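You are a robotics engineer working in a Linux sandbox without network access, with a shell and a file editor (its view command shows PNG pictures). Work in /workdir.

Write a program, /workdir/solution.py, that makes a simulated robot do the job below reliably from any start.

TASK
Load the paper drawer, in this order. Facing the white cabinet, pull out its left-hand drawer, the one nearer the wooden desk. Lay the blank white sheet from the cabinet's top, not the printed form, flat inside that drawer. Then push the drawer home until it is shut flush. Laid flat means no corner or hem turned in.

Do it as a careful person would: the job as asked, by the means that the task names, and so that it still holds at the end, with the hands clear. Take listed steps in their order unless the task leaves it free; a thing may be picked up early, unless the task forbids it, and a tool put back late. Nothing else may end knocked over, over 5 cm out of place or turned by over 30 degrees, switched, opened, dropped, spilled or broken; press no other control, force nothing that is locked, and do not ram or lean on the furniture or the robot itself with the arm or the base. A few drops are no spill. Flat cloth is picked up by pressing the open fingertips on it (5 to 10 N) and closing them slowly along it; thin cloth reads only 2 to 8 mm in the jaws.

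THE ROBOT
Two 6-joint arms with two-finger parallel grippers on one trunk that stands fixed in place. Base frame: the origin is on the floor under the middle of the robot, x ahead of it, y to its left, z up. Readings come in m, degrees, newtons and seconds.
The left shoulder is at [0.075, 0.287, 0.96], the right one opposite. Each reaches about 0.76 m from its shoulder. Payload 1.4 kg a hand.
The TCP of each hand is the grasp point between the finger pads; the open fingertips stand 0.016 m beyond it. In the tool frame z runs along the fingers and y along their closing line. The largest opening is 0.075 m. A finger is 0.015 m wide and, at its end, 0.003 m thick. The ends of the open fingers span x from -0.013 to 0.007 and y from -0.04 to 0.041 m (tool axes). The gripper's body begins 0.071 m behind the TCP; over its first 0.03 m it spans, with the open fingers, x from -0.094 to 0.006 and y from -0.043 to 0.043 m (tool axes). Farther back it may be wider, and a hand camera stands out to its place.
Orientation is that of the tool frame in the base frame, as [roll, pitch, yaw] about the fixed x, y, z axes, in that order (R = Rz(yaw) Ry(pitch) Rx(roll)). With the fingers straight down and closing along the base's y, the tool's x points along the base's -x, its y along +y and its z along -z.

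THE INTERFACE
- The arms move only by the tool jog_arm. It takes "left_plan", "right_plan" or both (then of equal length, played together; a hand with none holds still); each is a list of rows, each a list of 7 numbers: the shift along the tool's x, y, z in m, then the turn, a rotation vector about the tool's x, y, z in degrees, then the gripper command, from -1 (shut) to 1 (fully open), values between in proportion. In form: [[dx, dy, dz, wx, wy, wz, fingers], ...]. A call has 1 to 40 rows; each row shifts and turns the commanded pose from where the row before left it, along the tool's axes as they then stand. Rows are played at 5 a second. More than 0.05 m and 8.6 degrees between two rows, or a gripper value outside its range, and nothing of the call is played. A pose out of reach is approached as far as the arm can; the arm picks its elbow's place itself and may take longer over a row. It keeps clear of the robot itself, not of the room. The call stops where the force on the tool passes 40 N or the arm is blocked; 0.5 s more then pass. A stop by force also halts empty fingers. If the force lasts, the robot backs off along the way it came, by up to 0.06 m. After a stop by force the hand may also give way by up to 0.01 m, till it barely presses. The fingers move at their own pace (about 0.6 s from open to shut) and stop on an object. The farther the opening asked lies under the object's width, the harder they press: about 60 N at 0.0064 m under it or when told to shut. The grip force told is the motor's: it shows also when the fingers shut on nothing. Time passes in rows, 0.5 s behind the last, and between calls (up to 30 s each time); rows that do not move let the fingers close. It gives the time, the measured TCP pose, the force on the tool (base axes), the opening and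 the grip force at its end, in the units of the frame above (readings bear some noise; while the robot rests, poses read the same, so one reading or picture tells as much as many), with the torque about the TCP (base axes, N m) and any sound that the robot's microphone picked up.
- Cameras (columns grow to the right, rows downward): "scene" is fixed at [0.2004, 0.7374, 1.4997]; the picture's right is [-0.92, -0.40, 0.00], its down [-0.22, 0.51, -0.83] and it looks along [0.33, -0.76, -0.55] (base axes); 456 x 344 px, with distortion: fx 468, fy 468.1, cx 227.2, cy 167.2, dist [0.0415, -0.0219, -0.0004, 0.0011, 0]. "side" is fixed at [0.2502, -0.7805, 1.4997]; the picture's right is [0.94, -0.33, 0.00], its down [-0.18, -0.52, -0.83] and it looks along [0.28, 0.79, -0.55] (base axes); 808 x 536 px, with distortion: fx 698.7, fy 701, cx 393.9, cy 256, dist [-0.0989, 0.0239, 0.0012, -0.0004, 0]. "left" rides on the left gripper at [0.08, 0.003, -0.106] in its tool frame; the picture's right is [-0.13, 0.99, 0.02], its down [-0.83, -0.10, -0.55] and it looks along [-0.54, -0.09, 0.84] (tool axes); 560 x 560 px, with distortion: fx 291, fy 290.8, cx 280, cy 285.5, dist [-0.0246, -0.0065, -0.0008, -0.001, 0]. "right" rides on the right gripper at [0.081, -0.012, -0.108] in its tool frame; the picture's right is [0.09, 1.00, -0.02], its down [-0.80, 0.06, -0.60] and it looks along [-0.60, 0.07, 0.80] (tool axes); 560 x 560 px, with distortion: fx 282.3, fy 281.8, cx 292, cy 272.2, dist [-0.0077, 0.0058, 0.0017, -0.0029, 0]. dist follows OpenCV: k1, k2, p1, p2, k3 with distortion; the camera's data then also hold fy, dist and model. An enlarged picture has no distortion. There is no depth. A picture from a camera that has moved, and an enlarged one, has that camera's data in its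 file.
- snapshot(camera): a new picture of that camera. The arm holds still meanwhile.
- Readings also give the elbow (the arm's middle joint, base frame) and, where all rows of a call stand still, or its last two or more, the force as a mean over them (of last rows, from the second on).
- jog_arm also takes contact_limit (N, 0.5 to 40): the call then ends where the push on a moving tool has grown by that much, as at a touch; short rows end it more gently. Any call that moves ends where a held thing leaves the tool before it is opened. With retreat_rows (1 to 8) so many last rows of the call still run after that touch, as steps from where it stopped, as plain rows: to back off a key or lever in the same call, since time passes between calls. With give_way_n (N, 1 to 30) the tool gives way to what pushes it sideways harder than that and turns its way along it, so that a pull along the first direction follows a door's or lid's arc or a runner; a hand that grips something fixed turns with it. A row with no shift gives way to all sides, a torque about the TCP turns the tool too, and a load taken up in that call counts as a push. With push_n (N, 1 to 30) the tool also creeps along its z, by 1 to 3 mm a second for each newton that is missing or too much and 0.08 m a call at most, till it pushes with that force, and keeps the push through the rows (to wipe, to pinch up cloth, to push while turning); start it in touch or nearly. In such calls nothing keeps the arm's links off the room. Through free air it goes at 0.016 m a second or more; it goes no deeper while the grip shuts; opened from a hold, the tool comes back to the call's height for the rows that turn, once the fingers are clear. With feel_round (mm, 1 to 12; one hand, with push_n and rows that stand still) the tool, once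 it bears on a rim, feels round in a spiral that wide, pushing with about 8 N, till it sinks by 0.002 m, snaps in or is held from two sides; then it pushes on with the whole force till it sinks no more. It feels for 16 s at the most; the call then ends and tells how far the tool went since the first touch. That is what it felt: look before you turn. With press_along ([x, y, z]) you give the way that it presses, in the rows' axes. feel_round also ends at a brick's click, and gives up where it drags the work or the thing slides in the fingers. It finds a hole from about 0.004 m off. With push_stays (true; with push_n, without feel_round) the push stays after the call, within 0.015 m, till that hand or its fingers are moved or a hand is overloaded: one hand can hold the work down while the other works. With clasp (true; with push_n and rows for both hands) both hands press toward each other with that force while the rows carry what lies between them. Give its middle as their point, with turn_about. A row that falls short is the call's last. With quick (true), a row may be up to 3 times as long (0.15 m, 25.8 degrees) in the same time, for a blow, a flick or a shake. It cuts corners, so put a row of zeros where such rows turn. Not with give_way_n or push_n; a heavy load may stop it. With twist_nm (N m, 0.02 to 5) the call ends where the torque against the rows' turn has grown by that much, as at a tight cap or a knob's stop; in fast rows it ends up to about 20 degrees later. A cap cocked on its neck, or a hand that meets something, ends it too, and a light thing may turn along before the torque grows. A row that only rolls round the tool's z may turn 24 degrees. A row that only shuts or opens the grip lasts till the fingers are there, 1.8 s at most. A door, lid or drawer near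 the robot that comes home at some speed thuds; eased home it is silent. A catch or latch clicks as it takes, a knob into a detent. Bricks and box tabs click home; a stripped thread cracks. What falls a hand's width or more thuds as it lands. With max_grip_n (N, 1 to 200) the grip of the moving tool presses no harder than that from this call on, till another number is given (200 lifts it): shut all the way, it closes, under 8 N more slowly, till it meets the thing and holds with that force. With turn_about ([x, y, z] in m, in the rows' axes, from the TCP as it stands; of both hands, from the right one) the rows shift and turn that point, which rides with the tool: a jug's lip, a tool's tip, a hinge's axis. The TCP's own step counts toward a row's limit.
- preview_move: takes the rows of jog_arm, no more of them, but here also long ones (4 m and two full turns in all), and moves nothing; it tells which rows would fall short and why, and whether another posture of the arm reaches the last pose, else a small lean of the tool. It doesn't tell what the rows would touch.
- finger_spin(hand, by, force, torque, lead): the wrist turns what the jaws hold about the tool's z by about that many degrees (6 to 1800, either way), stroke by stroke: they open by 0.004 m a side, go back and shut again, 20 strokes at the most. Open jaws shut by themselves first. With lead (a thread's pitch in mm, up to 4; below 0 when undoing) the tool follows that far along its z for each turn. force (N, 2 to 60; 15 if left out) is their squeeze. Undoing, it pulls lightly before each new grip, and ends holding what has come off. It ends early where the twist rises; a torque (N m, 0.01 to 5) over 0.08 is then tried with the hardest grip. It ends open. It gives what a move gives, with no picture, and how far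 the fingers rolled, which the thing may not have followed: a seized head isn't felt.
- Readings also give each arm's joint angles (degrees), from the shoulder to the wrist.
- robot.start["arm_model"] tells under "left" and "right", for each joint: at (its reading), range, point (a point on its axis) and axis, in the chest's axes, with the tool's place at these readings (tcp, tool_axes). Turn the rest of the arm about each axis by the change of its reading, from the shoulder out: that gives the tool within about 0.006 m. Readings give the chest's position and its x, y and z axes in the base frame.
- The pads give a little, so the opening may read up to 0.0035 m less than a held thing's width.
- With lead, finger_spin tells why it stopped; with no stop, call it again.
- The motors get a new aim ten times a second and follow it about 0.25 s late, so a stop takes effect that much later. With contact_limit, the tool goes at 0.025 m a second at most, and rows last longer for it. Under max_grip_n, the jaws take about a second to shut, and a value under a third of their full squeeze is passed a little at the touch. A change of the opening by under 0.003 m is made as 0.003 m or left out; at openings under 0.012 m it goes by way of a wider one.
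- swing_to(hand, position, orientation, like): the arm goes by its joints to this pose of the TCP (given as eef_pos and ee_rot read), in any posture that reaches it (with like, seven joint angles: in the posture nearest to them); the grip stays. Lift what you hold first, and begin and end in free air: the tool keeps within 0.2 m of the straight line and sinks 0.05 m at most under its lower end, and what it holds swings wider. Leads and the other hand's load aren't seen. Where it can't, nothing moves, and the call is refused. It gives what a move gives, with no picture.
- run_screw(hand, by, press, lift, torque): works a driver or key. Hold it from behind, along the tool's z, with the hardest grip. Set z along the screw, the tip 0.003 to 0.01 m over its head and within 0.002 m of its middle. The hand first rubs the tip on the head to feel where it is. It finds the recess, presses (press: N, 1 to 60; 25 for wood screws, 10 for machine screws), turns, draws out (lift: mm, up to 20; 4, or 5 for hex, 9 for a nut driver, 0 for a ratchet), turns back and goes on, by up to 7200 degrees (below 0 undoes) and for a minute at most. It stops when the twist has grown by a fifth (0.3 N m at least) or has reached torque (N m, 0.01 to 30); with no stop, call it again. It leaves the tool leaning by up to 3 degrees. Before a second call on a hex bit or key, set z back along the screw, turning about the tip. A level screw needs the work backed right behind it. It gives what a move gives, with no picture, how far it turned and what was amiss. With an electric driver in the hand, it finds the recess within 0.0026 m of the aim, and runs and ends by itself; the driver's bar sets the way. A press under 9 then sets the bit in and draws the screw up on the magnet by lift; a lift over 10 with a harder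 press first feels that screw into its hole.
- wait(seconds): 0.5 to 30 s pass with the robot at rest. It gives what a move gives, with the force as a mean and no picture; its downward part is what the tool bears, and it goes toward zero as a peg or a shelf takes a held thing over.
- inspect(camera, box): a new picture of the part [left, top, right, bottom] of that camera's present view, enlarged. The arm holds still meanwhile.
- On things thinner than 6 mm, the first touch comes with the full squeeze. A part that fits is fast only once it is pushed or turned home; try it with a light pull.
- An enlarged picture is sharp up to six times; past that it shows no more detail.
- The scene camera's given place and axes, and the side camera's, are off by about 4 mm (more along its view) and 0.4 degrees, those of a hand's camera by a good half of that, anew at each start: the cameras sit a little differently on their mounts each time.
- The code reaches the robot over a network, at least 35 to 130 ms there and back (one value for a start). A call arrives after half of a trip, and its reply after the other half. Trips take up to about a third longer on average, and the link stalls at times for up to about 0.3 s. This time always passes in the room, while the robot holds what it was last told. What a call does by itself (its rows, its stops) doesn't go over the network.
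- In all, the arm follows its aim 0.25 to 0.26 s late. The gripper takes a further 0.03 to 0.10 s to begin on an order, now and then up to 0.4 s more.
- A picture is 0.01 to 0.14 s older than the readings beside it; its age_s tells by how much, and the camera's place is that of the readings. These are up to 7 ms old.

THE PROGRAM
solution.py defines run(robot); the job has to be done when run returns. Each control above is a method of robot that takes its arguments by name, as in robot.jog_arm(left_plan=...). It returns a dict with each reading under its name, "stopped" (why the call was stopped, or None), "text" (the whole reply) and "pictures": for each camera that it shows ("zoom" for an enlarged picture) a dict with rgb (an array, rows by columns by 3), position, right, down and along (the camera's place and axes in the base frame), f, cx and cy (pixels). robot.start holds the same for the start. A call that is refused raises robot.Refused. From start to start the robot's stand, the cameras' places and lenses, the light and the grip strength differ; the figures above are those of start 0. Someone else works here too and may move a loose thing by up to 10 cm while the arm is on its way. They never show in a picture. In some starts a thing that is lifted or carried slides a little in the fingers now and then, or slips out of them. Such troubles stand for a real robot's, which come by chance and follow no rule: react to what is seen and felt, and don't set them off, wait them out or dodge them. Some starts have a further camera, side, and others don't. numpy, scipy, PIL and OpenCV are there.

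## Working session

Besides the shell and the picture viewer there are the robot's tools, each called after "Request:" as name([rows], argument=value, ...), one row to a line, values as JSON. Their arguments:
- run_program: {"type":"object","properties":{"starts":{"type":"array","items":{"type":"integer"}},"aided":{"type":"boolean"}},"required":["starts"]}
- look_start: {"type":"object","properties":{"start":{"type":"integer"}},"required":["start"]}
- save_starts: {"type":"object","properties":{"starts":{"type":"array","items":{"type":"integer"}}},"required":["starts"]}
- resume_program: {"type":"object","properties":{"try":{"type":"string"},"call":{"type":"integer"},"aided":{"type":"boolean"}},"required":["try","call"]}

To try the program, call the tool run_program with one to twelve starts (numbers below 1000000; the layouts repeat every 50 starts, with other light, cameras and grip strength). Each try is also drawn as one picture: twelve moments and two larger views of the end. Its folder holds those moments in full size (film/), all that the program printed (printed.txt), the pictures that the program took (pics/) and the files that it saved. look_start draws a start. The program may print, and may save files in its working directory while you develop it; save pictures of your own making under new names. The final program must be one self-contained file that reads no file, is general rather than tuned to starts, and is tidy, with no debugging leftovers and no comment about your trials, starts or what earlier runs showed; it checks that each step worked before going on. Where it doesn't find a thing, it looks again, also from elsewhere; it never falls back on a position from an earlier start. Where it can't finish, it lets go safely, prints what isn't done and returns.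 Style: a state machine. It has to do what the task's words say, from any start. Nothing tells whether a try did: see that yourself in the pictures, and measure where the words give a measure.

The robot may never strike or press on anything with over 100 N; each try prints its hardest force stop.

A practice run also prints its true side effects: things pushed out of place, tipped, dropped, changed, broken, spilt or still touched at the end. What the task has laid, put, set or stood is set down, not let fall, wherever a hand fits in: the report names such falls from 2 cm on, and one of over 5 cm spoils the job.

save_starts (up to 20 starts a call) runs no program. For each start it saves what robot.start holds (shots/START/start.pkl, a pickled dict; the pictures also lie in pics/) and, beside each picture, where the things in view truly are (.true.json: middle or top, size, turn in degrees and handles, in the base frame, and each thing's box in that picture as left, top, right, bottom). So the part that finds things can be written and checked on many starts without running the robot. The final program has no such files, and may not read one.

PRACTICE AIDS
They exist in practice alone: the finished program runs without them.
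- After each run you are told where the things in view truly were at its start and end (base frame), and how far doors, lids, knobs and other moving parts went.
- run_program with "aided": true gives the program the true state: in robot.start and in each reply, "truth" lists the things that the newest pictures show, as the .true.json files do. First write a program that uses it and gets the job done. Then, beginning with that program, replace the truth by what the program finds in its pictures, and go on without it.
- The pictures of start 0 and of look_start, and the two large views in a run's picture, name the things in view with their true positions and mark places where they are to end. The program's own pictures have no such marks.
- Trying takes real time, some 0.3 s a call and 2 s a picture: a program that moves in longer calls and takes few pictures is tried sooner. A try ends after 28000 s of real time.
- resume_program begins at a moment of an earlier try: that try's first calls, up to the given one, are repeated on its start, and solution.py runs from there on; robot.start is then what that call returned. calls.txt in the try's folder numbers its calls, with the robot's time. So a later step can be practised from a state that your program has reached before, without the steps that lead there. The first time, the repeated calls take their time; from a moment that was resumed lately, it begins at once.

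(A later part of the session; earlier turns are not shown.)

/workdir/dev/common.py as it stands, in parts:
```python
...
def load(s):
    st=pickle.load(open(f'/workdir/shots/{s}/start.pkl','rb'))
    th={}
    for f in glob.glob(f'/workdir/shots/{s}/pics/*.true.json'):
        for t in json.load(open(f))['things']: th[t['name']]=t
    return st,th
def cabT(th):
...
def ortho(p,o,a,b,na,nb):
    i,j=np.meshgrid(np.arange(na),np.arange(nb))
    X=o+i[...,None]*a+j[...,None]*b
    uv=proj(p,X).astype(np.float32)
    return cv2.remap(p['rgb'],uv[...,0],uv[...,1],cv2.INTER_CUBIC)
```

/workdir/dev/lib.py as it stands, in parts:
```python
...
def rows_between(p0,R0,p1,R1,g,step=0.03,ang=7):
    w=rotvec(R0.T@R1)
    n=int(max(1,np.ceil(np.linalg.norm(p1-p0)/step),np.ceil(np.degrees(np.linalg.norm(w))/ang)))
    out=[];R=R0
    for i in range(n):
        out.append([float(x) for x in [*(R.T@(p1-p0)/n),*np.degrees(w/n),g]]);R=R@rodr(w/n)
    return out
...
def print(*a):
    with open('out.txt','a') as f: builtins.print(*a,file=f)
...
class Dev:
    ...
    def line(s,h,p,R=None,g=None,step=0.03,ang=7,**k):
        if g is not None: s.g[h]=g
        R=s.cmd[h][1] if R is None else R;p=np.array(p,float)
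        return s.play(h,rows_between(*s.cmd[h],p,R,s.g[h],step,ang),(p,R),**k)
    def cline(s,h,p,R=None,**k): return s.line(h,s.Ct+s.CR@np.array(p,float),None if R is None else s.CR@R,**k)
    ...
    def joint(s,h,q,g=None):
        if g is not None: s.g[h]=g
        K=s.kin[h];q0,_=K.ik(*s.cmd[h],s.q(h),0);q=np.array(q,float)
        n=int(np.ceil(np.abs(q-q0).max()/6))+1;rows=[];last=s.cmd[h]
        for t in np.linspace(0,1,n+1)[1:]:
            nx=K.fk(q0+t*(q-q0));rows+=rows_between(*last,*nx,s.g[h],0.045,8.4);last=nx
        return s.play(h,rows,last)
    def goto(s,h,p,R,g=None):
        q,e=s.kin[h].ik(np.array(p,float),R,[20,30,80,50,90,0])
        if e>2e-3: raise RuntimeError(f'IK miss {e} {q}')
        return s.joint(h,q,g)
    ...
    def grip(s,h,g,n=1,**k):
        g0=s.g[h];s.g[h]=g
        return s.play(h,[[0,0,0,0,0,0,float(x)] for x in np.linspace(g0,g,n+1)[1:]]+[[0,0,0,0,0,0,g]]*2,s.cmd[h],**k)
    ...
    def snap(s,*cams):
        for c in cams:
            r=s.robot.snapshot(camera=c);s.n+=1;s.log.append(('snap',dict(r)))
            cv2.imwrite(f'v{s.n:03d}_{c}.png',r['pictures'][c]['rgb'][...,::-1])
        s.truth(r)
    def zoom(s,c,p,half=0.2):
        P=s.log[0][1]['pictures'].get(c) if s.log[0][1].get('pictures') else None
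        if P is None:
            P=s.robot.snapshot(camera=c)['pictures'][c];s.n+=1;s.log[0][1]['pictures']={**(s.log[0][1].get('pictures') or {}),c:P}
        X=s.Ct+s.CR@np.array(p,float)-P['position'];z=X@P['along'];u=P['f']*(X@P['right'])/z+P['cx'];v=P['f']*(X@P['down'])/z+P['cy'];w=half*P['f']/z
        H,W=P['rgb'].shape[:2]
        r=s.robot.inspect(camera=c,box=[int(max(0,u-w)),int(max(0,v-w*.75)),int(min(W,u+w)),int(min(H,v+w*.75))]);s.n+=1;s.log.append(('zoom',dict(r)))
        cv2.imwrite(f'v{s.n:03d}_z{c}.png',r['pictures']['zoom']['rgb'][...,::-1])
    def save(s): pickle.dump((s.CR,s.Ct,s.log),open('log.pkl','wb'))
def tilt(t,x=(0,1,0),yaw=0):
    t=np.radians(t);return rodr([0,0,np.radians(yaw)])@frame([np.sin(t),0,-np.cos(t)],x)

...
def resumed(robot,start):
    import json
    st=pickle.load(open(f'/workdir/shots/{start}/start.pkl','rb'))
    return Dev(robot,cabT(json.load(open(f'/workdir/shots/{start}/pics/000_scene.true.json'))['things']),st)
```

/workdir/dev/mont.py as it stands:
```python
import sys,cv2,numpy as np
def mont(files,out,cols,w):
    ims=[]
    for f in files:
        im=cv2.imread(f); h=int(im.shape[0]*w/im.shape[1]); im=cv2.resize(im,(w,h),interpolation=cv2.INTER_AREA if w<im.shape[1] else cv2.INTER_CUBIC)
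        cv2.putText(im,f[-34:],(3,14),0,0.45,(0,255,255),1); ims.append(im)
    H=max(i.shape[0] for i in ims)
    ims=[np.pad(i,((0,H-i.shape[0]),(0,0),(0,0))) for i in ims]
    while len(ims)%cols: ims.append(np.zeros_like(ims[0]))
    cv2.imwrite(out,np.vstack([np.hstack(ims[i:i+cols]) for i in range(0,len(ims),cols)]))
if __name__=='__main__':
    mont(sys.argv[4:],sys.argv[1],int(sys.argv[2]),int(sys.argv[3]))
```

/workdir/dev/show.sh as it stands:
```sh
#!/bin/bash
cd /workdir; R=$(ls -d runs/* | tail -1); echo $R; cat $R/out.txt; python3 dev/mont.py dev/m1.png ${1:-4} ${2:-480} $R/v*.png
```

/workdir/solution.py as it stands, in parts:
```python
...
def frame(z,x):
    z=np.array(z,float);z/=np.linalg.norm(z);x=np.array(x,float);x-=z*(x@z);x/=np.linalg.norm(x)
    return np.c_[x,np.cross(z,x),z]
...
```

View /workdir/dev/m1.png

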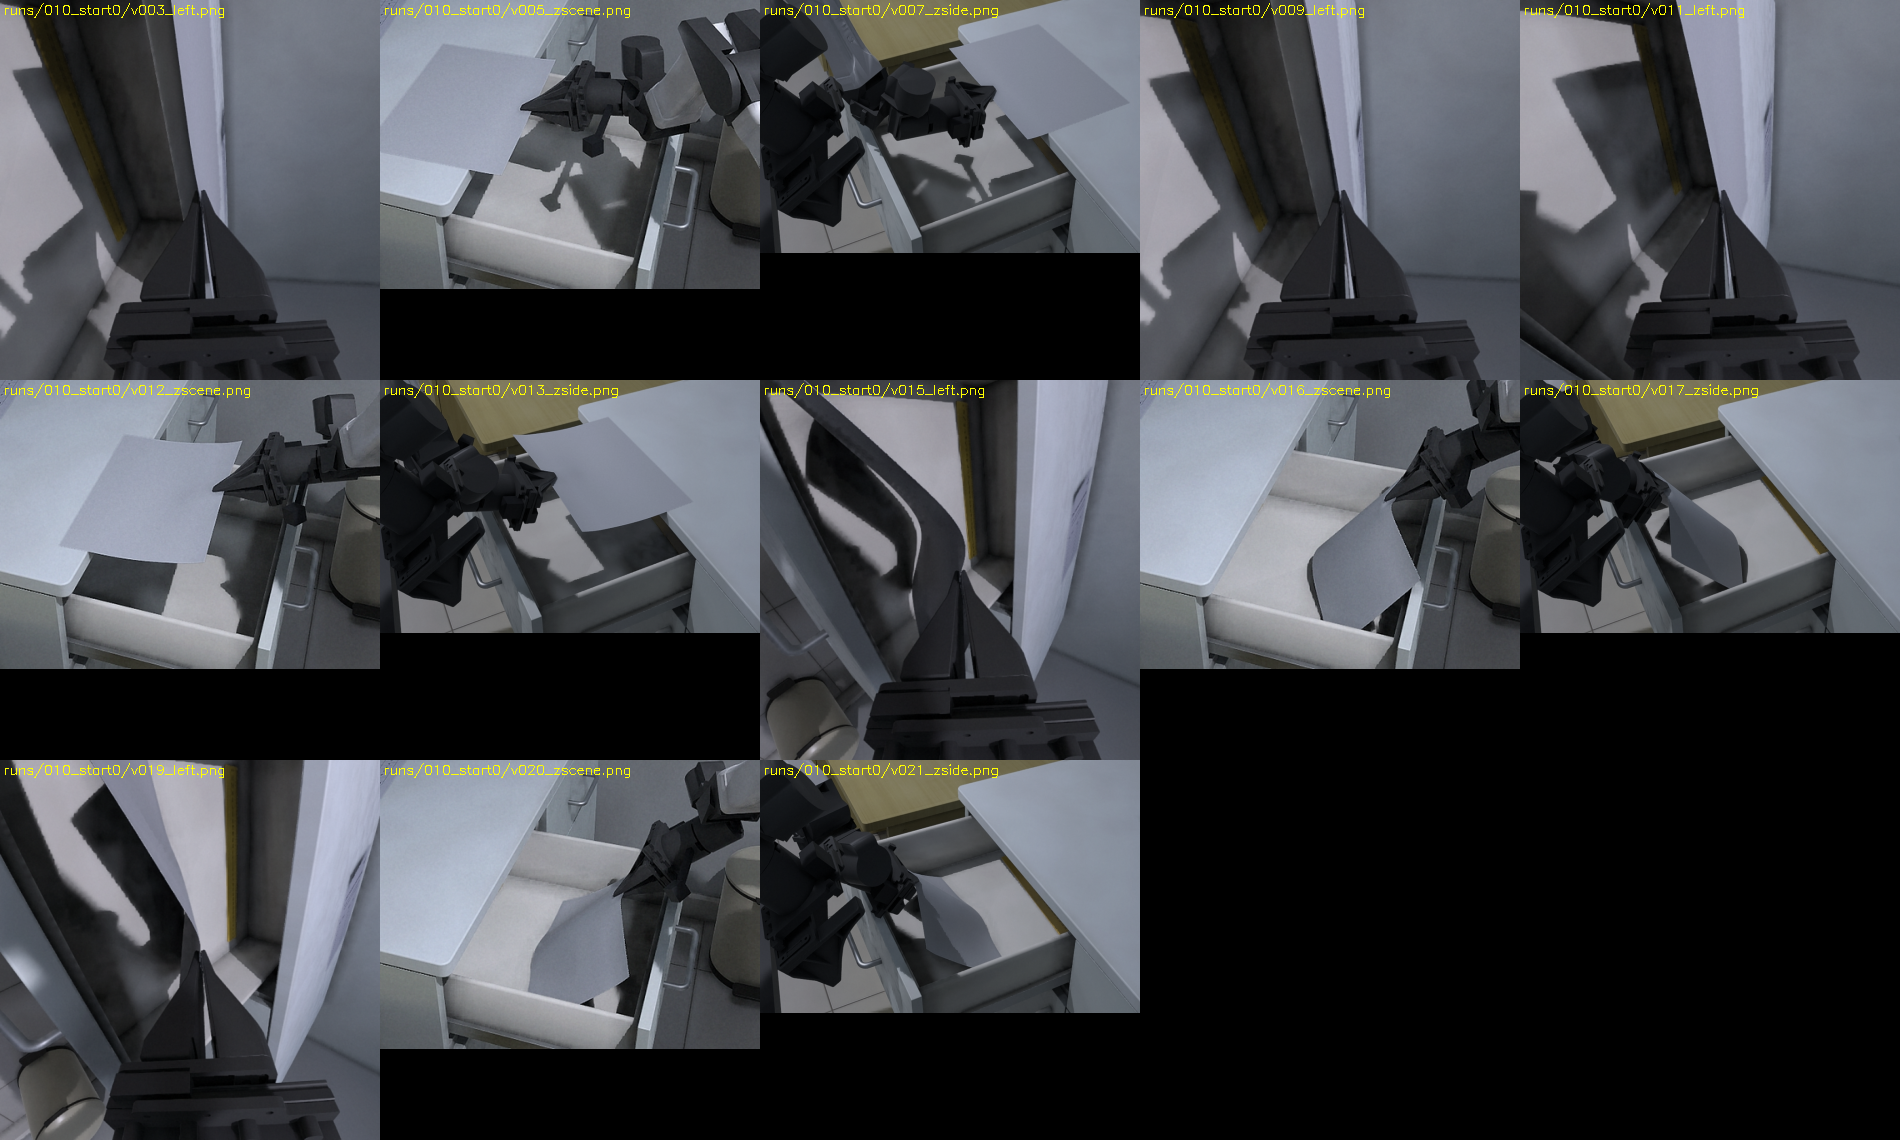

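```bash
cd /workdir; tail -5 runs/010_start0/calls.txt; cat > dev/e.py <<'E'
def run(robot):
    d=resumed(robot,0)
    def look(p=[-0.08,0,0.02]):
        d.snap('left');d.zoom('scene',p,0.28)
    try:
        d.cmd['left']=(d.Ct+d.CR@[-0.15,0,0.1],d.CR@tilt(45));d.g['left']=-1
        d.cline('left',[-0.13,0,0.03],tilt(28),step=0.008,ang=4);look()
        d.cline('left',[-0.125,0,-0.04],tilt(16),step=0.008,ang=4);look()
        d.grip('left',-0.5,3);look()
        d.cline('left',[-0.155,0,-0.04],tilt(3),step=0.005,ang=3);look()
        d.cline('left',[-0.16,0,0.02],tilt(10),step=0.008,ang=3);look()
        d.cline('left',[-0.16,0,0.2],tilt(20));look()
    finally: d.save()
E
cat dev/lib.py dev/e.py > solution.py
```

```text
48 52.4 s inspect
49 54.0 s jog_arm
50 54.1 s snapshot
51 54.2 s inspect
52 54.3 s inspect
```

Request:
resume_program(try="010_start0", call=49, aided=true)

```text
start 0: the program ran to its end; ended at 73 s after 19 calls; force stops 0; side effects: none; picture: runs/011_start0/film.png
truly, at the start (base frame, m): left cabinet drawer middle [0.75, 0.007, 0.724], slid to 0.0 (shut 0.0, open 0.33); blank sheet middle [0.716, 0.008, 0.858], its own corners [[0.638, -0.156, 0.861], [0.845, -0.121, 0.857], [0.795, 0.172, 0.857], [0.588, 0.136, 0.861]], 100% lying open
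truly, at the end (base frame, m): left cabinet drawer middle [0.482, -0.021, 0.724], slid to 0.2702 (shut 0.0, open 0.33); blank sheet middle [0.523, -0.015, 0.687], its own corners [[0.438, -0.176, 0.69], [0.646, -0.149, 0.686], [0.608, 0.145, 0.686], [0.4, 0.118, 0.69]], 100% lying open; left cabinet drawer compartment top [0.541, -0.015, 0.686], turned -84.0 degrees; ruler middle [0.67, -0.001, 0.688], turned -86.0 degrees
truly, parts that move: left cabinet drawer slides from 0 (shut) to 330 (open) mm: 0 at the start, 0 to 270.2 on the way, 270.2 at the end; left cabinet door turns from 0 (shut) to 100 (open) degrees: 0 at the start, 0 to 0 on the way, 0 at the end
```

```bash
/workdir/dev/show.sh 6 320
```

```text
runs/011_start0
1 56.6 l cab [-0.1283 -0.0018  0.0344] err [ 1.7 -1.8  4.4] [-0.7 -0.9  0.3] q [ 53.  54.  78.  32. 114. -34.] F [-3.7  5.3  0.8] w 0.0014  
   drawer 0.2702
   sheet [[-0.132, -0.149, 0.034], [0.041, -0.144, -0.059], [0.033, 0.152, -0.059], [-0.141, 0.148, 0.034]] c [-0.059  0.001 -0.03 ] top 0.037 0.84
{'name': 'left cabinet drawer compartment', 'top': [0.541, -0.015, 0.686], 'size': [0.362, 0.396], 'yaw': -84.0}
5 59.3 l cab [-0.1227 -0.0033 -0.0338] err [ 2.3 -3.3  6.2] [-0.5 -1.1  0.4] q [ 49.  67.  65.  38. 104. -35.] F [-5.5  8.6  3. ] w 0.0014  
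   drawer 0.2702
   sheet [[-0.134, -0.149, -0.037], [0.071, -0.145, -0.059], [0.065, 0.151, -0.059], [-0.14, 0.147, -0.034]] c [-0.036  0.001 -0.056] top -0.032 0.98
8 66.1 l cab [-0.1227 -0.0031 -0.0346] err [ 2.3 -3.1  5.4] [-0.4 -0.8  0.1] q [ 49.  67.  64.  38. 104. -36.] F [-0.7  0.7  1. ] w 0.0187  
   drawer 0.2702
   sheet [[-0.128, -0.149, -0.05], [0.081, -0.145, -0.059], [0.074, 0.152, -0.059], [-0.135, 0.147, -0.05]] c [-0.028  0.002 -0.058] top -0.046 1.0
11 68.1 l cab [-0.1524 -0.0028 -0.0355] err [ 2.6 -2.8  4.5] [-0.6 -0.9 -0.1] q [ 48.  70.  58.  50.  93. -36.] F [-1.9  2.2  0.9] w 0.0187  
   drawer 0.2702
   sheet [[-0.129, -0.149, -0.055], [0.08, -0.144, -0.059], [0.074, 0.152, -0.059], [-0.136, 0.147, -0.055]] c [-0.028  0.002 -0.058] top -0.054 1.0
14 70.5 l cab [-0.1598  0.001   0.0115] err [ 0.2  1.  -8.5] [ 0.4  0.8 -0.3] q [ 51.  60.  66.  49.  98. -34.] F [ 5.1 -7.5 -2.6] w 0.0187  
   drawer 0.2702
   sheet [[-0.129, -0.149, -0.055], [0.08, -0.144, -0.059], [0.074, 0.152, -0.059], [-0.136, 0.147, -0.055]] c [-0.028  0.002 -0.058] top -0.054 1.0
17 72.7 l cab [-0.159   0.0018  0.1901] err [ 1.   1.8 -9.9] [ 0.8  0.9 -0.1] q [ 53.  46.  52.  72. 107. -32.] F [-2.3  3.3 -3.2] w 0.0187  
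   drawer 0.2702
   sheet [[-0.129, -0.149, -0.055], [0.08, -0.144, -0.059], [0.074, 0.152, -0.059], [-0.136, 0.147, -0.055]] c [-0.028  0.002 -0.058] top -0.054 1.0
```

View /workdir/dev/m1.png

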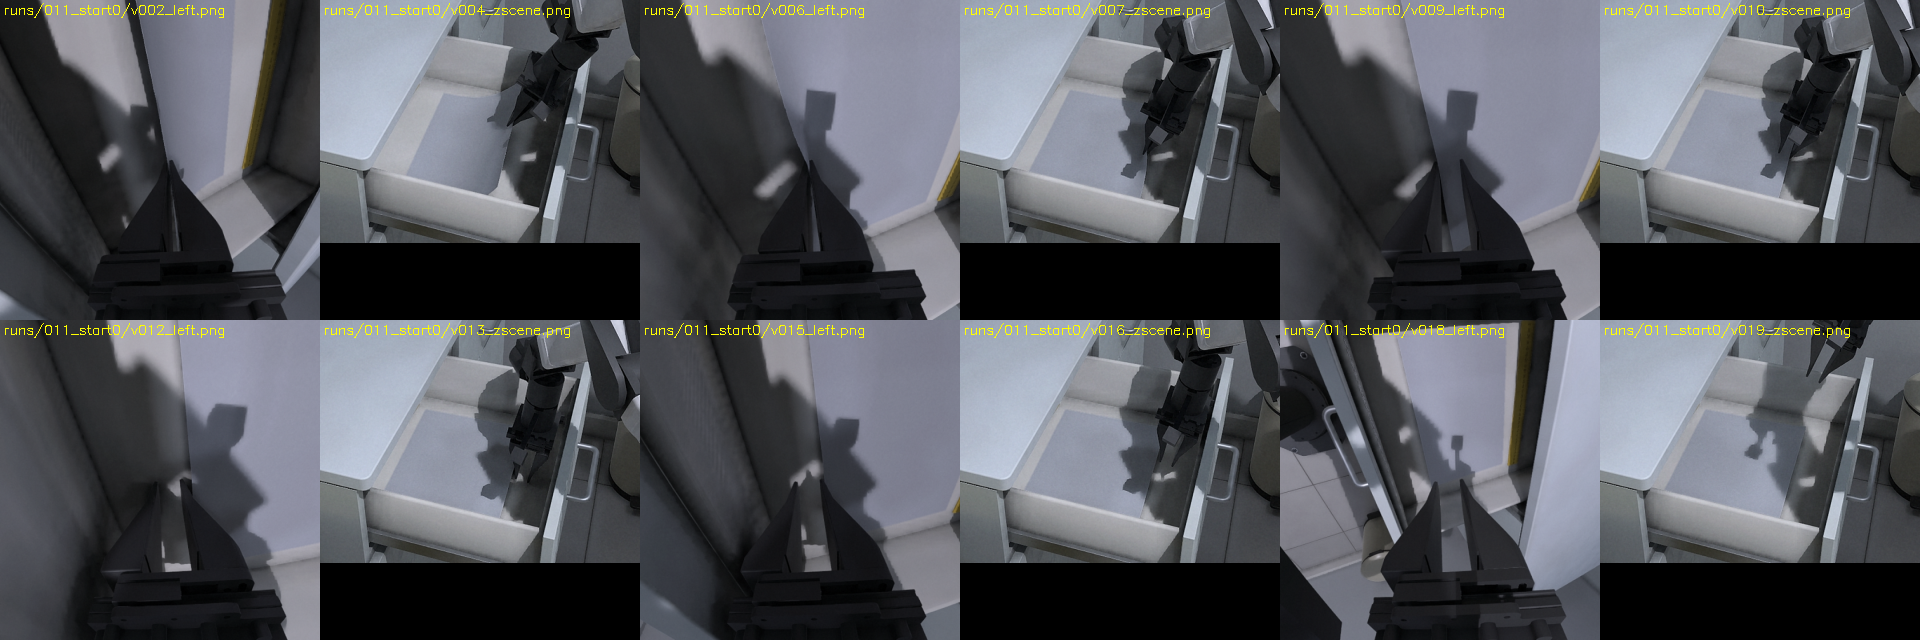

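```bash
cd /workdir/dev; cat > t3.py <<'E'
from common import *
out=[]
for s,c in((32,'side'),(9,'side')):
    st,th=load(s);R,t,yaw=cabT(th);p=st['pictures'][c]
    im=ortho(p,t+R@[0.035,0.3,0.2],-R[:,1]*0.001,-R[:,2]*0.001,1050,1000)
    im=(im*1.8).clip(0,255).astype(np.uint8)
    for k in range(0,1050,50):
        cv2.line(im,(k,0),(k,8),(255,0,0));cv2.line(im,(0,k),(8,k),(255,0,0))
    out.append(im[:,:1000 if s==9 else 700])
cv2.imwrite('m1.png',np.hstack(out)[...,::-1])
E
python3 t3.py
```

```text
(no output)
```

View /workdir/dev/m1.png

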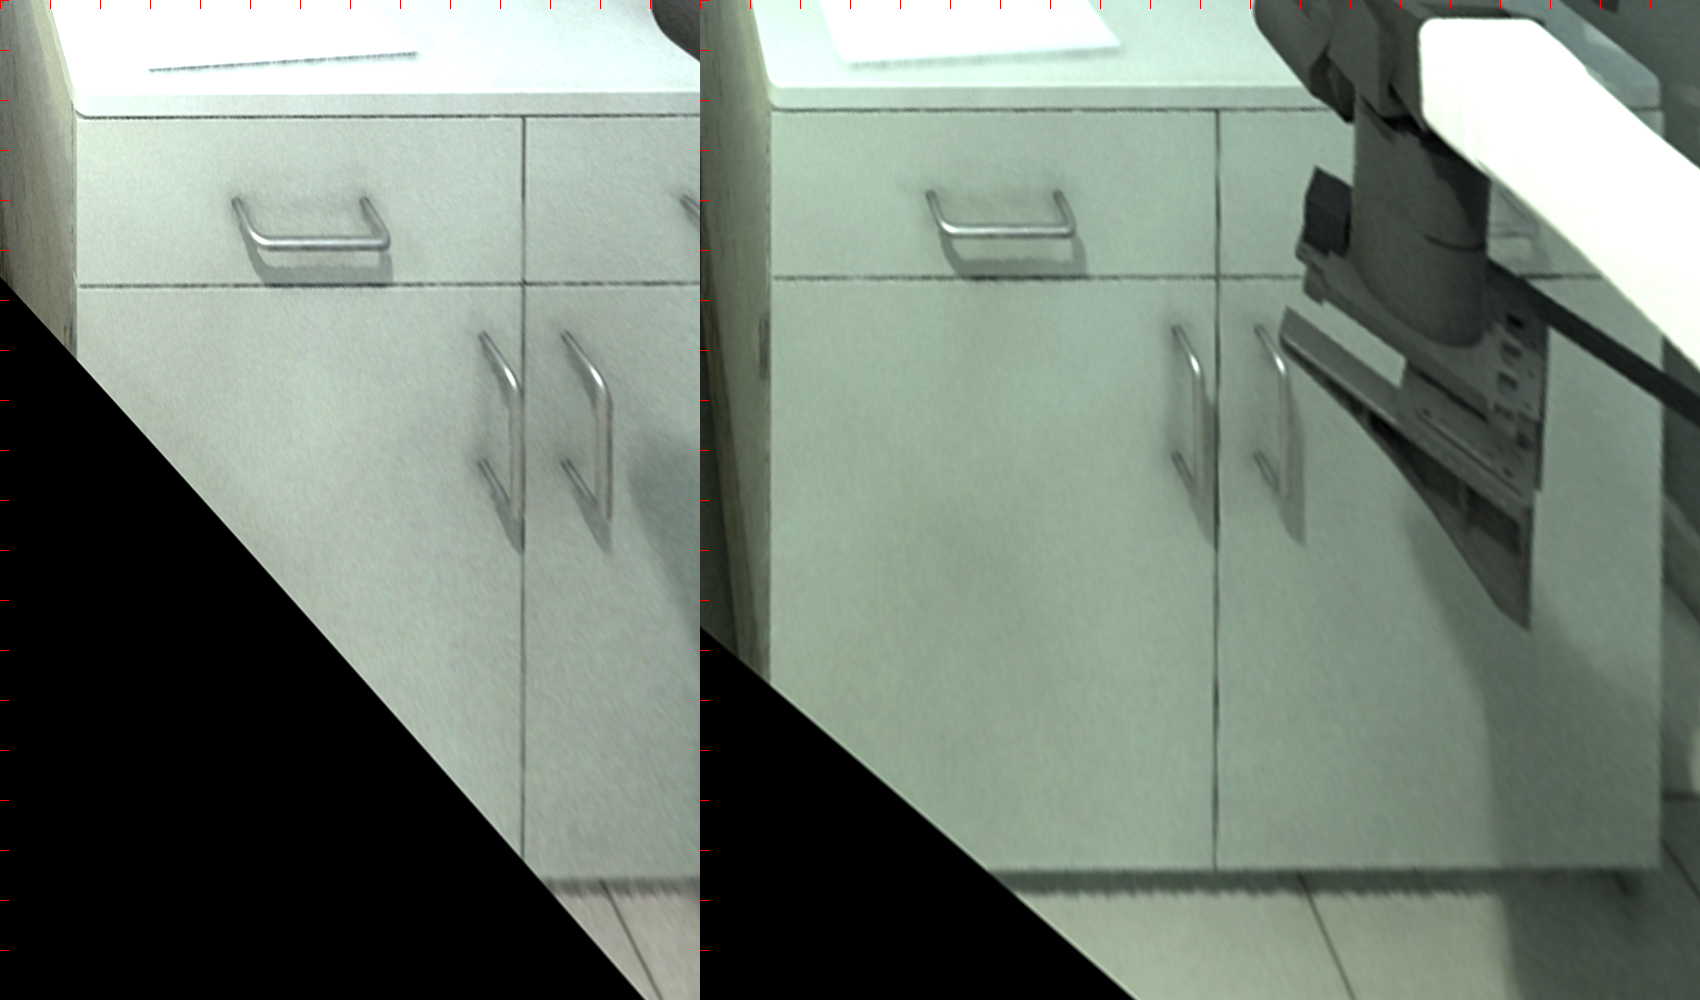

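```bash
cd /workdir; cat > dev/e.py <<'E'
def run(robot):
    d=Dev(robot)
    d.joint('right',[-10,-20,100,70,90,0])
    d.goto('left',[0.38,0,0.85],tilt(20),g=-0.7)
    p0,R0=d.cmd['left']
    for g in (-0.7,-0.2):
      d.grip('left',g)
      for z in (0.745,0.78,0.82,0.86):
        out=[]
        for t in (0,10,20,30,45):
            lo,hi=0.12,0.36
            for i in range(6):
                x=(lo+hi)/2
                rows=rows_between(p0,R0,np.array([0.38,0,z]),tilt(t),g,0.045,8)+rows_between(np.array([0.38,0,z]),tilt(t),np.array([x,0,z]),tilt(t),g,0.02,8)
                r=robot.preview_move(left_plan=rows)
                if 'would fall short' in r['text']: lo=x
                else: hi=x;ok=r
            out.append(round(hi,3))
        print(g,z,out)
    print(ok['text'],ok.keys())
E
cat dev/lib.py dev/e.py > solution.py
```

```text
(no output)
```

Request:
run_program(starts=[17], aided=true)

```text
start 17: the program ran to its end; ended at 24 s after 244 calls; force stops 0; side effects: none; picture: runs/012_start17/film.png
truly, at the start (base frame, m): left cabinet drawer middle [0.7, -0.002, 0.715], slid to 0.0 (shut 0.0, open 0.33); blank sheet middle [0.666, 0.001, 0.848], its own corners [[0.573, -0.155, 0.851], [0.782, -0.138, 0.848], [0.759, 0.158, 0.848], [0.549, 0.141, 0.852]], 100% lying open
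truly, at the end (base frame, m): left cabinet drawer middle [0.7, -0.002, 0.715], slid to 0.0 (shut 0.0, open 0.33); blank sheet middle [0.666, 0.001, 0.848], its own corners [[0.573, -0.155, 0.851], [0.782, -0.138, 0.848], [0.759, 0.158, 0.848], [0.549, 0.141, 0.852]], 100% lying open
truly, parts that move: left cabinet drawer slides from 0 (shut) to 330 (open) mm: 0 at the start, 0 to 0 on the way, 0 at the end
```

```bash
cd /workdir; R=$(ls -d runs/* | tail -1); cat $R/out.txt
```

```text
1 2.2 r cab [-0.2054 -0.3325  0.3442] err [0.3 1.1 0.5] [0.2 0.4 0.2] q [-10. -20. 100.  70.  90.   0.] F [ 1.1 -0.4  3. ] w 0.075  
2 5.7 l cab [-0.1196  0.01    0.1155] err [-0.8  2.8  1.3] [-0.3  0.5  0.6] q [ 52.  37.  87.  43. 105. -39.] F [-5.1  7.3 -0.4] w 0.0112  
3 6.9 l cab [-0.1197  0.01    0.1157] err [-0.9  2.8  1.5] [-0.3  0.5  0.6] q [ 52.  37.  87.  43. 105. -39.] F [-2.5  3.9  0.5] w 0.0112  
-0.7 0.745 [0.206, 0.221, 0.232, 0.263, 0.315]
-0.7 0.78 [0.206, 0.221, 0.232, 0.244, 0.281]
-0.7 0.82 [0.188, 0.195, 0.21, 0.221, 0.255]
-0.7 0.86 [0.176, 0.176, 0.176, 0.176, 0.18]
4 16.5 l cab [-0.1193  0.0094  0.1155] err [-0.5  2.2  1.3] [-0.4  0.4  0.5] q [ 52.  37.  87.  43. 105. -39.] F [-1.6  2.8  0.3] w 0.0302  
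-0.2 0.745 [0.206, 0.221, 0.232, 0.263, 0.315]
-0.2 0.78 [0.206, 0.221, 0.232, 0.244, 0.281]
-0.2 0.82 [0.199, 0.206, 0.221, 0.232, 0.255]
-0.2 0.86 [0.184, 0.184, 0.184, 0.188, 0.203]
every row is in reach dict_keys(['stopped', 'text', 'every row is in reach', 'truth', 'pictures'])
```

```bash
cd /workdir; cat > dev/p1_arm.py <<'E'
import cv2
import numpy as np
from scipy.spatial.transform import Rotation

# ---------------------------------------------------------------------------
# Poses (4 x 4 matrices) and the arms
# ---------------------------------------------------------------------------

FULL_OPENING = 0.075
FINGERTIP = 0.016           # the fingertips stand this far beyond the TCP


class Setback(Exception):
    """A step did not go as it should."""


def pose(position=(0, 0, 0), rotation=np.eye(3)):
    matrix = np.eye(4)
    matrix[:3, :3], matrix[:3, 3] = rotation, position
    return matrix


def turn(vector):
    return cv2.Rodrigues(np.asarray(vector, float))[0]


def turn_vector(rotation):
    return Rotation.from_matrix(rotation).as_rotvec()


def yawed(degrees):
    return turn([0, 0, np.radians(degrees)])


def shifted(matrix, by):
    return pose(matrix[:3, 3] + by, matrix[:3, :3])


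def carry(matrix, points):
    return np.asarray(points, float) @ matrix[:3, :3].T + matrix[:3, 3]


class Link:
    """The robot, with its newest readings."""

    def __init__(self, robot):
        self.robot = robot
        self.readings = dict(robot.start)

    def act(self, control, **arguments):
        reply = getattr(self.robot, control)(**arguments)
        self.readings.update(reply)
        return reply

    def picture(self, camera, box=None):
        if box is None:
            return self.robot.snapshot(camera=camera)["pictures"][camera]
        return self.robot.inspect(camera=camera, box=box)["pictures"]["zoom"]


class Arm:
    """One arm: its kinematics, its commanded pose and its moves, all in the base frame."""

    JOINTS = [0, 1, 3, 4, 5, 6]
    LEAST_ELBOW_BEND = 28

    def __init__(self, link, name):
        self.link, self.name = link, name
        self.side = 1 if name == "left" else -1
        model = link.readings["arm_model"][name]
        chest = pose(link.readings["chest position"], np.transpose(link.readings["chest axes"]))
        self.rest_angles = np.array(model["at"])[self.JOINTS]
        self.pivots = carry(chest, np.array(model["point"])[self.JOINTS])
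        axes = np.array(model["axis"])[self.JOINTS] @ chest[:3, :3].T
        self.axes = axes / np.linalg.norm(axes, axis=1, keepdims=True)
        tool = chest @ pose(model["tcp"], np.transpose(model["tool_axes"]))
        self.rest_tool = pose(tool[:3, 3], turn(turn_vector(tool[:3, :3])))
        self.limits = np.array(model["range"])[self.JOINTS] + [2, -2]
        self.limits[2, 0] = self.LEAST_ELBOW_BEND
        self.aim, self.aim_is_known = self.read_pose, True
        self.opening = self.width

    @property
    def read_pose(self):
        angles = self.link.readings[self.name + "_ee_rot"]
        return pose(self.link.readings[self.name + "_eef_pos"],
                    Rotation.from_euler("xyz", angles, degrees=True).as_matrix())

    @property
    def angles(self):
        return np.array(self.link.readings[self.name + "_joint angles"])[self.JOINTS]

    @property
    def width(self):
        return self.link.readings[self.name + "_gripper_width"]

    def forward(self, angles):
        """The tool's pose and Jacobian at these joint angles."""
        chain, pivots, axes = np.eye(4), [], []
        for axis, pivot, angle in zip(self.axes, self.pivots, np.radians(angles - self.rest_angles)):
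            pivots.append(carry(chain, pivot))
            axes.append(chain[:3, :3] @ axis)
            rotation = turn(axis * angle)
            chain = chain @ pose(pivot - rotation @ pivot, rotation)
        tool = chain @ self.rest_tool
        return tool, np.vstack([np.cross(axes, tool[:3, 3] - pivots).T, np.transpose(axes)])

    def solve(self, target):
        """Joint angles that bring the tool to this pose, or None."""
        angles = np.array([30.0, 40, 80, 30, 90, 0])
        weights = np.array([1, 1, 1, 0.2, 0.2, 0.2])
        for _ in range(60):
            tool, jacobian = self.forward(angles)
            error = weights * np.r_[target[:3, 3] - tool[:3, 3], turn_vector(target[:3, :3] @ tool[:3, :3].T)]
            if np.linalg.norm(error) < 2e-4:
                return angles
            jacobian = weights[:, None] * jacobian
            step = np.degrees(np.linalg.solve(jacobian.T @ jacobian + 1e-4 * np.eye(6), jacobian.T @ error))
            angles = np.clip(angles + step * min(1, 20 / np.abs(step).max()), *self.limits.T)
        return None

    def rows(self, path, step, turn_step):
        """Rows for jog_arm that lead from the commanded pose through the poses of the path."""
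        rows, last = [], self.aim
        grip = float(np.clip(2 * self.opening / FULL_OPENING - 1, -1, 1))
        for target in path:
            shift = target[:3, 3] - last[:3, 3]
            vector = turn_vector(last[:3, :3].T @ target[:3, :3])
            count = int(np.ceil(max(np.linalg.norm(shift) / step,
                                    np.degrees(np.linalg.norm(vector)) / turn_step, 1)))
            for i in range(count):
                axes = last[:3, :3] @ turn(vector * i / count)
                rows.append([*(axes.T @ shift / count).tolist(), *np.degrees(vector / count).tolist(), grip])
            last = target
        return rows

    def can_follow(self, path):
        rows = self.rows(path, 0.04, 8.4)
        reply = self.link.robot.preview_move(**{self.name + "_plan": rows[:40]})
        return "fall short" not in reply["text"]

    def follow(self, path, step=0.03, turn_step=7.0, rest=0):
        """Move through the poses of the path, then stand still for `rest` rows."""
        rows = self.rows(list(path) + [path[-1]] * rest, step, turn_step)
        for first in range(0, len(rows), 40):
            reply = self.link.act("jog_arm", **{self.name + "_plan": rows[first:first + 40]})
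            if reply["stopped"] or "out of reach" in reply["text"]:
                self.aim, self.aim_is_known = self.read_pose, False
                raise Setback(f"the {self.name} arm stopped ({reply['stopped'] or 'out of reach'})")
        self.aim = path[-1]

    def swing(self, angles):
        """Move through free air by the joints."""
        start = self.angles
        count = int(np.ceil(np.abs(angles - start).max() / 7)) + 1
        self.follow([self.forward(start + (angles - start) * (i + 1) / count)[0] for i in range(count)],
                    step=0.045, turn_step=8.4, rest=1)
        if not self.aim_is_known:
            self.link.act("swing_to", hand=self.name, position=self.aim[:3, 3].tolist(),
                          orientation=Rotation.from_matrix(self.aim[:3, :3]).as_euler("xyz", degrees=True).tolist(),
                          like=self.link.readings[self.name + "_joint angles"])
            self.aim_is_known = True

    def set_opening(self, opening, rest=3):
        self.opening = opening
        self.follow([self.aim], rest=rest)

E
cat > dev/e.py <<'E'
import pickle,builtins
TOP=0.111;FLOOR=-0.059
def print(*a):
    with open('out.txt','a') as f: builtins.print(*a,file=f)
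np.set_printoptions(precision=3,suppress=True,linewidth=200)
def cabT(things):
    th={t['name']:t for t in things}
    d=th['left cabinet drawer'];p=th['blank sheet']
    P=np.vstack([d['handles'][0],d['centre'],p['own_corners']])
    M=np.array([[0,0,0],[0.2005,0,-0.021],[0.0717,-0.151,0.1158],[0.281,-0.1377,0.1124],[0.2625,0.1587,0.1124],[0.0531,0.1454,0.1158]])
    a=M-M.mean(0);b=P-P.mean(0)
    R=turn([0,0,np.arctan2((a[:,0]*b[:,1]-a[:,1]*b[:,0]).sum(),(a[:,:2]*b[:,:2]).sum())])
    return pose(P.mean(0)-R@M.mean(0),R)
def hand(arm,p,tilt,yaw=0,tip=False):
    t=np.radians(tilt);z=np.array([np.sin(t),0,-np.cos(t)]);x=np.array([0,arm.side,0])
    R=yawed(yaw)@np.c_[x,np.cross(z,x),z]
    return pose(np.array(p)-tip*FINGERTIP*R[:,2],R)
def run(robot):
    L=Link(robot);A={n:Arm(L,n) for n in('left','right')};C=cabT(robot.start['truth']);Ci=np.linalg.inv(C)
    log=[];T={t['name']:t for t in robot.start['truth']}
    cams=[c for c in('scene','side') if c in robot.start['pictures']]
    for c in cams: log.append(('start',c,robot.start['pictures'][c],{k:v for k,v in L.readings.items() if k!='pictures'},dict(T)))
    act=L.act
    def act2(c,**k):
        r=act(c,**k);a=A['left' if 'left_plan' in k or k.get('hand')=='left' else 'right'];P=Ci@a.read_pose
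        notes=[l for l in r['text'].split('\n') if not l.startswith(('left_','right_','chest','t:')) and 'joints allow' not in l]
        print(r['t'],a.name[0],P[:3,3],'tilt %.0f'%np.degrees(np.arccos(-P[2,2])),'q',a.angles.round(),'F',(Ci[:3,:3]@r.get(a.name+'_mean force',r[a.name+'_ft_force'])).round(),a.width,r['stopped'] or '',notes or '')
        return r
    L.act=act2
    def snap(label,c,p=None,half=0.33):
        if p is None: r=robot.snapshot(camera=c);pic=r['pictures'][c]
        else:
            P=robot.start['pictures'][c];X=carry(C,p)-P['position'];z=X@P['along'];u=P['f']*(X@P['right'])/z+P['cx'];v=P['f']*(X@P['down'])/z+P['cy'];w=half*P['f']/z;H,W=P['rgb'].shape[:2]
            r=robot.inspect(camera=c,box=[int(max(0,u-w)),int(max(0,v-w*.75)),int(min(W,u+w)),int(min(H,v+w*.75))]);pic=r['pictures']['zoom']
        T.update({t['name']:t for t in r['truth']})
        log.append((label,c,pic,{k:v for k,v in L.readings.items() if k!='pictures'},dict(T)))
        cv2.imwrite(f'v{len(log):03d}_{label}_{c}.png',pic['rgb'][...,::-1])
    def sheet():
        c=carry(Ci,T['blank sheet']['own_corners']);e=c[1]-c[0]+c[2]-c[3]
        print('  sheet',c.round(3).tolist(),T['blank sheet']['lies_open'],'drawer',T['left cabinet drawer']['now'])
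        return pose([*c.mean(0)[:2],TOP],turn([0,0,np.arctan2(e[1],e[0])])),np.degrees(np.arctan2(e[1],e[0]))
    def go(a,P):
        q=a.solve(C@P)
        if q is None: raise RuntimeError(f'no ik {P}')
        a.swing(q)
    def line(a,*P,**k): a.follow([C@p for p in P],**k)
    def bearing(a,p):
        d=np.array(p)-carry(Ci,a.pivots[0]);return np.degrees(np.arctan2(d[1],d[0]))
    def overlook(a,p):
        d=carry(C,p)-a.pivots[0];a.swing(np.array([-a.side*np.degrees(np.arctan2(d[1],d[0])),22,45,84,90,0]))
    PARK=np.array([-10,-20,100,70,90,0.])
    try:
        for n in('right','left'):
            A[n].swing(np.array([12,-5,68,84,90,0.]));snap('survey',n)
        for c in cams: snap('survey',c)
        A['right'].swing(PARK)
        a=A['left']
        t0=next(t for t in(40,50,60,70) if a.solve(C@hand(a,[0.02,0,0],t)) is not None)
        z=hand(a,[0,0,0],t0)[:3,2];a.opening=0.032
        go(a,hand(a,[-0.09,0,0.17],t0));snap('high',a.name)
        line(a,hand(a,-0.05*z,t0),step=0.02,rest=1);snap('near',a.name)
        line(a,hand(a,0.003*z+[0,0,-0.005],t0),step=0.012,rest=1)
        a.set_opening(0);snap('grip',a.name)
        p0=(Ci@a.read_pose)[:3,3];S=min(0.29,(a.read_pose[0,3]-0.245)/C[0,0]);lag=0.0;lt=0
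        for i in range(14):
            P=Ci@a.read_pose;s=p0[0]-P[0,3]
            if s>S-0.008: break
            Q=Ci@a.aim;lag=np.clip(P[0,3]-Q[0,3],0,0.09);lt=np.clip(np.degrees(np.arccos(-P[2,2])-np.arccos(-Q[2,2])),0,22)
            for f in (1,.6,.3,.1):
                n=s+f*(min(S,s+(0.03 if i==0 else 0.08))-s);G=hand(a,p0-[n+lag,0,0],np.interp(n,[0,S],[t0,19])-lt)
                if a.can_follow([C@G]): break
            else: break
            line(a,G,step=0.012)
        print('lag',lag,lt,'S',S)
        a.follow([a.read_pose],step=0.012);a.set_opening(0.028)
        s=p0[0]-(Ci@a.read_pose)[0,3]
        a.follow([shifted(a.aim,[0,0,0.05]),shifted(a.aim,[0,0,0.19])],step=0.02)
        go(a,hand(a,[-0.12,0.03,0.26],25));snap('drawer',a.name);print('pulled',s,T['left cabinet drawer']['now'])
        b=min(A.values(),key=lambda x:np.linalg.norm((carry(C,[0.13,0,0])-x.pivots[0])[:2])-0.08*(x is a))
        if b is not a: a.swing(PARK)
        overlook(b,[0.15,0,0]);snap('sheet',b.name)
        for c in cams: snap('sheet',c,[0.12,0,TOP])
        M,yaw=sheet()
        p=carry(M,[-0.03,0,0]);e=np.array([0.052,p[1]*.5,TOP]);y=bearing(b,p);b.opening=0
        go(b,hand(b,p+[-0.01,0,0.08],57,y,True));snap('hover',b.name);sheet()
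        line(b,hand(b,p+[0,0,0.02],55,y,True),hand(b,p-[0,0,0.022],55,y,True),step=0.012,rest=1)
        line(b,hand(b,e-[0.002,0,0.022],55,y,True),step=0.008)
        line(b,hand(b,e+[0,0,0.07],55,y,True),step=0.015)
        if b is not a: b.swing(PARK)
        go(a,hand(a,[-0.03,0.03,0.33],40,bearing(a,[0,0,0])/2));snap('over',a.name)
        for c in cams: snap('over',c,[0.08,0,TOP])
        M,yaw=sheet();a.opening=0.045
        go(a,hand(a,carry(M,[-0.16,0,0.07]),72,yaw));snap('front',a.name)
        line(a,hand(a,carry(M,[-0.14,0,0.0]),78,yaw),hand(a,carry(M,[-0.09,0,-0.003]),78,yaw),step=0.012,rest=1)
        a.set_opening(0);snap('pinch',a.name);sheet()
        u=0.145-s
        try:
            line(a,hand(a,[-0.04,0,0.135],76),hand(a,[-0.12,0,0.145],68),hand(a,[-0.175,0,0.15],55),step=0.01,rest=2);snap('hang',a.name);sheet()
            line(a,hand(a,[u-0.02,0,0.1],45),hand(a,[u-0.005,0,0.03],28),hand(a,[u,0,-0.04],16),step=0.008,turn_step=4,rest=1);snap('low',a.name);sheet()
            a.set_opening(0.02)
            line(a,hand(a,[u-0.035,0,-0.04],3),step=0.006,turn_step=3)
            line(a,hand(a,[u-0.035,0,0.03],10),hand(a,[u-0.03,0,0.16],20),step=0.02)
        except Setback as ex: print('SETBACK',ex)
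        go(a,hand(a,[-0.12,0.03,0.26],25));snap('laid',a.name)
        for c in cams: snap('laid',c,[-0.08,0,0])
        sheet();a.opening=0
        go(a,hand(a,[-s-0.0,0,0.15],30,0,True))
        line(a,hand(a,[-s+0.005,0,0.045],32,0,True),step=0.02)
        y=bearing(a,[0,0,0])/2
        line(a,hand(a,[-s+0.13,0,0.045],55,y,True),hand(a,[0.0,0,0.045],70,y,True),step=0.012)
        for u in(0.03,0.045,0.06): line(a,hand(a,[u,0,0.045],70,y,True),step=0.004,rest=2)
        line(a,hand(a,[-0.04,0,0.05],70,y,True),step=0.02)
        go(a,hand(a,[-0.09,0,0.17],t0));snap('shut',a.name);sheet()
    finally: pickle.dump((C,log),open('log.pkl','wb'))
E
cat dev/p1_arm.py dev/e.py > solution.py
```

```text
(no output)
```

Request:
run_program(starts=[1,9,17,6], aided=true)

```text
start 1: the program ran to its end; ended at 100 s after 67 calls; force stops 0; side effects: none; picture: runs/013_start1/film.png
truly, at the start (base frame, m): left cabinet drawer middle [0.743, -0.035, 0.716], slid to 0.0 (shut 0.0, open 0.33); blank sheet middle [0.71, -0.029, 0.85], its own corners [[0.607, -0.179, 0.853], [0.817, -0.176, 0.849], [0.813, 0.121, 0.849], [0.603, 0.118, 0.853]], 100% lying open
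truly, at the end (base frame, m): left cabinet drawer middle [0.743, -0.035, 0.716], slid to 0.0 (shut 0.0, open 0.33); blank sheet middle [0.783, -0.039, 0.679], its own corners [[0.681, -0.189, 0.682], [0.89, -0.185, 0.678], [0.885, 0.112, 0.678], [0.676, 0.108, 0.682]], 100% lying open
truly, parts that move: left cabinet drawer slides from 0 (shut) to 330 (open) mm: 0 at the start, 0 to 286 on the way, 0 at the end; left cabinet door turns from 0 (shut) to 100 (open) degrees: 0 at the start, 0 to 0 on the way, 0 at the end

start 9: the program crashed; ended at 31 s after 27 calls; force stops 0; side effects: none; picture: runs/013_start9/film.png
truly, at the start (base frame, m): left cabinet drawer middle [0.761, -0.248, 0.73], slid to 0.0 (shut 0.0, open 0.33); blank sheet middle [0.738, -0.223, 0.864], its own corners [[0.564, -0.275, 0.867], [0.728, -0.405, 0.864], [0.913, -0.172, 0.864], [0.748, -0.042, 0.867]], 100% lying open; right cabinet drawer middle [0.46, -0.584, 0.73], slid to 0.0 (shut 0.0, open 0.33)
truly, at the end (base frame, m): left cabinet drawer middle [0.551, -0.06, 0.73], slid to 0.282 (shut 0.0, open 0.33); blank sheet middle [0.738, -0.223, 0.864], its own corners [[0.564, -0.275, 0.867], [0.728, -0.405, 0.864], [0.913, -0.172, 0.864], [0.748, -0.042, 0.867]], 100% lying open; left cabinet drawer compartment top [0.595, -0.1, 0.693], turned -132.0 degrees
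truly, parts that move: left cabinet drawer slides from 0 (shut) to 330 (open) mm: 0 at the start, 0 to 282 on the way, 282 at the end; right cabinet drawer slides from 0 (shut) to 330 (open) mm: 0 at the start, 0 to 0 on the way, 0 at the end; left cabinet door turns from 0 (shut) to 100 (open) degrees: 0 at the start, 0 to 0 on the way, 0 at the end
Traceback (most recent call last):
  File "solution.py", line 245, in run
    go(a,hand(a,[-0.12,0.03,0.26],25));snap('drawer',a.name);print('pulled',s,T['left cabinet drawer']['now'])
    ~~^^^^^^^^^^^^^^^^^^^^^^^^^^^^^^^^
  File "solution.py", line 211, in go
    if q is None: raise RuntimeError(f'no ik {P}')
                  ^^^^^^^^^^^^^^^^^^^^^^^^^^^^^^^^
RuntimeError: no ik [[ 0.     0.906  0.423 -0.12 ]
 [ 1.     0.     0.     0.03 ]
 [ 0.     0.423 -0.906  0.26 ]
 [ 0.     0.     0.     1.   ]]

start 17: the program crashed; ended at 81 s after 61 calls; force stops 0; side effects: none; picture: runs/013_start17/film.png
truly, at the start (base frame, m): left cabinet drawer middle [0.7, -0.002, 0.715], slid to 0.0 (shut 0.0, open 0.33); blank sheet middle [0.666, 0.001, 0.848], its own corners [[0.573, -0.155, 0.851], [0.782, -0.138, 0.848], [0.759, 0.158, 0.848], [0.549, 0.141, 0.852]], 100% lying open
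truly, at the end (base frame, m): left cabinet drawer middle [0.452, -0.006, 0.715], slid to 0.2473 (shut 0.0, open 0.33); blank sheet middle [0.484, 0.004, 0.677], its own corners [[0.398, -0.156, 0.681], [0.606, -0.131, 0.677], [0.57, 0.164, 0.677], [0.362, 0.138, 0.681]], 100% lying open; left cabinet drawer compartment top [0.512, -0.005, 0.677], turned -89.0 degrees; ruler middle [0.642, -0.003, 0.678], turned -91.0 degrees
truly, parts that move: left cabinet drawer slides from 0 (shut) to 330 (open) mm: 0 at the start, 0 to 247.3 on the way, 247.3 at the end; left cabinet door turns from 0 (shut) to 100 (open) degrees: 0 at the start, 0 to 0 on the way, 0 at the end
Traceback (most recent call last):
  File "solution.py", line 275, in run
    line(a,hand(a,[-s+0.005,0,0.045],32,0,True),step=0.02)
    ~~~~^^^^^^^^^^^^^^^^^^^^^^^^^^^^^^^^^^^^^^^^^^^^^^^^^^
  File "solution.py", line 213, in line
    def line(a,*P,**k): a.follow([C@p for p in P],**k)
                        ~~~~~~~~^^^^^^^^^^^^^^^^^^^^^^
  File "solution.py", line 149, in follow
    raise Setback(f"the {self.name} arm stopped ({reply['stopped'] or 'out of reach'})")
<run_path>.Setback: the left arm stopped (out of reach)

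start 6: the program crashed; ended at 48 s after 38 calls; force stops 0; side effects: none; picture: runs/013_start6/film.png
truly, at the start (base frame, m): left cabinet drawer middle [0.808, 0.038, 0.725], slid to 0.0 (shut 0.0, open 0.33); blank sheet middle [0.774, 0.04, 0.859], its own corners [[0.69, -0.121, 0.862], [0.898, -0.093, 0.858], [0.858, 0.201, 0.858], [0.651, 0.173, 0.862]], 100% lying open
truly, at the end (base frame, m): left cabinet drawer middle [0.53, 0.019, 0.725], slid to 0.2788 (shut 0.0, open 0.33); blank sheet middle [0.696, 0.038, 0.859], its own corners [[0.608, -0.121, 0.861], [0.816, -0.098, 0.858], [0.784, 0.197, 0.858], [0.575, 0.174, 0.859]], 100% lying open; left cabinet drawer compartment top [0.589, 0.023, 0.687], turned -86.0 degrees; ruler middle [0.719, 0.032, 0.689], turned -88.0 degrees; printed form middle [1.05, -0.117, 0.859], its own corners [[0.915, 0.003, 0.866], [0.982, -0.285, 0.858], [1.186, -0.238, 0.858], [1.119, 0.051, 0.859]], 100% lying open
truly, parts that move: left cabinet drawer slides from 0 (shut) to 330 (open) mm: 0 at the start, 0 to 278.8 on the way, 278.8 at the end; left cabinet door turns from 0 (shut) to 100 (open) degrees: 0 at the start, 0 to 0 on the way, 0 at the end
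Traceback (most recent call last):
  File "solution.py", line 257, in run
    go(a,hand(a,[-0.03,0.03,0.33],40,bearing(a,[0,0,0])/2));snap('over',a.name)
    ~~^^^^^^^^^^^^^^^^^^^^^^^^^^^^^^^^^^^^^^^^^^^^^^^^^^^^^
  File "solution.py", line 211, in go
    if q is None: raise RuntimeError(f'no ik {P}')
                  ^^^^^^^^^^^^^^^^^^^^^^^^^^^^^^^^
RuntimeError: no ik [[ 0.265  0.739  0.62  -0.03 ]
 [ 0.964 -0.203 -0.171  0.03 ]
 [ 0.     0.643 -0.766  0.33 ]
 [ 0.     0.     0.     1.   ]]
```

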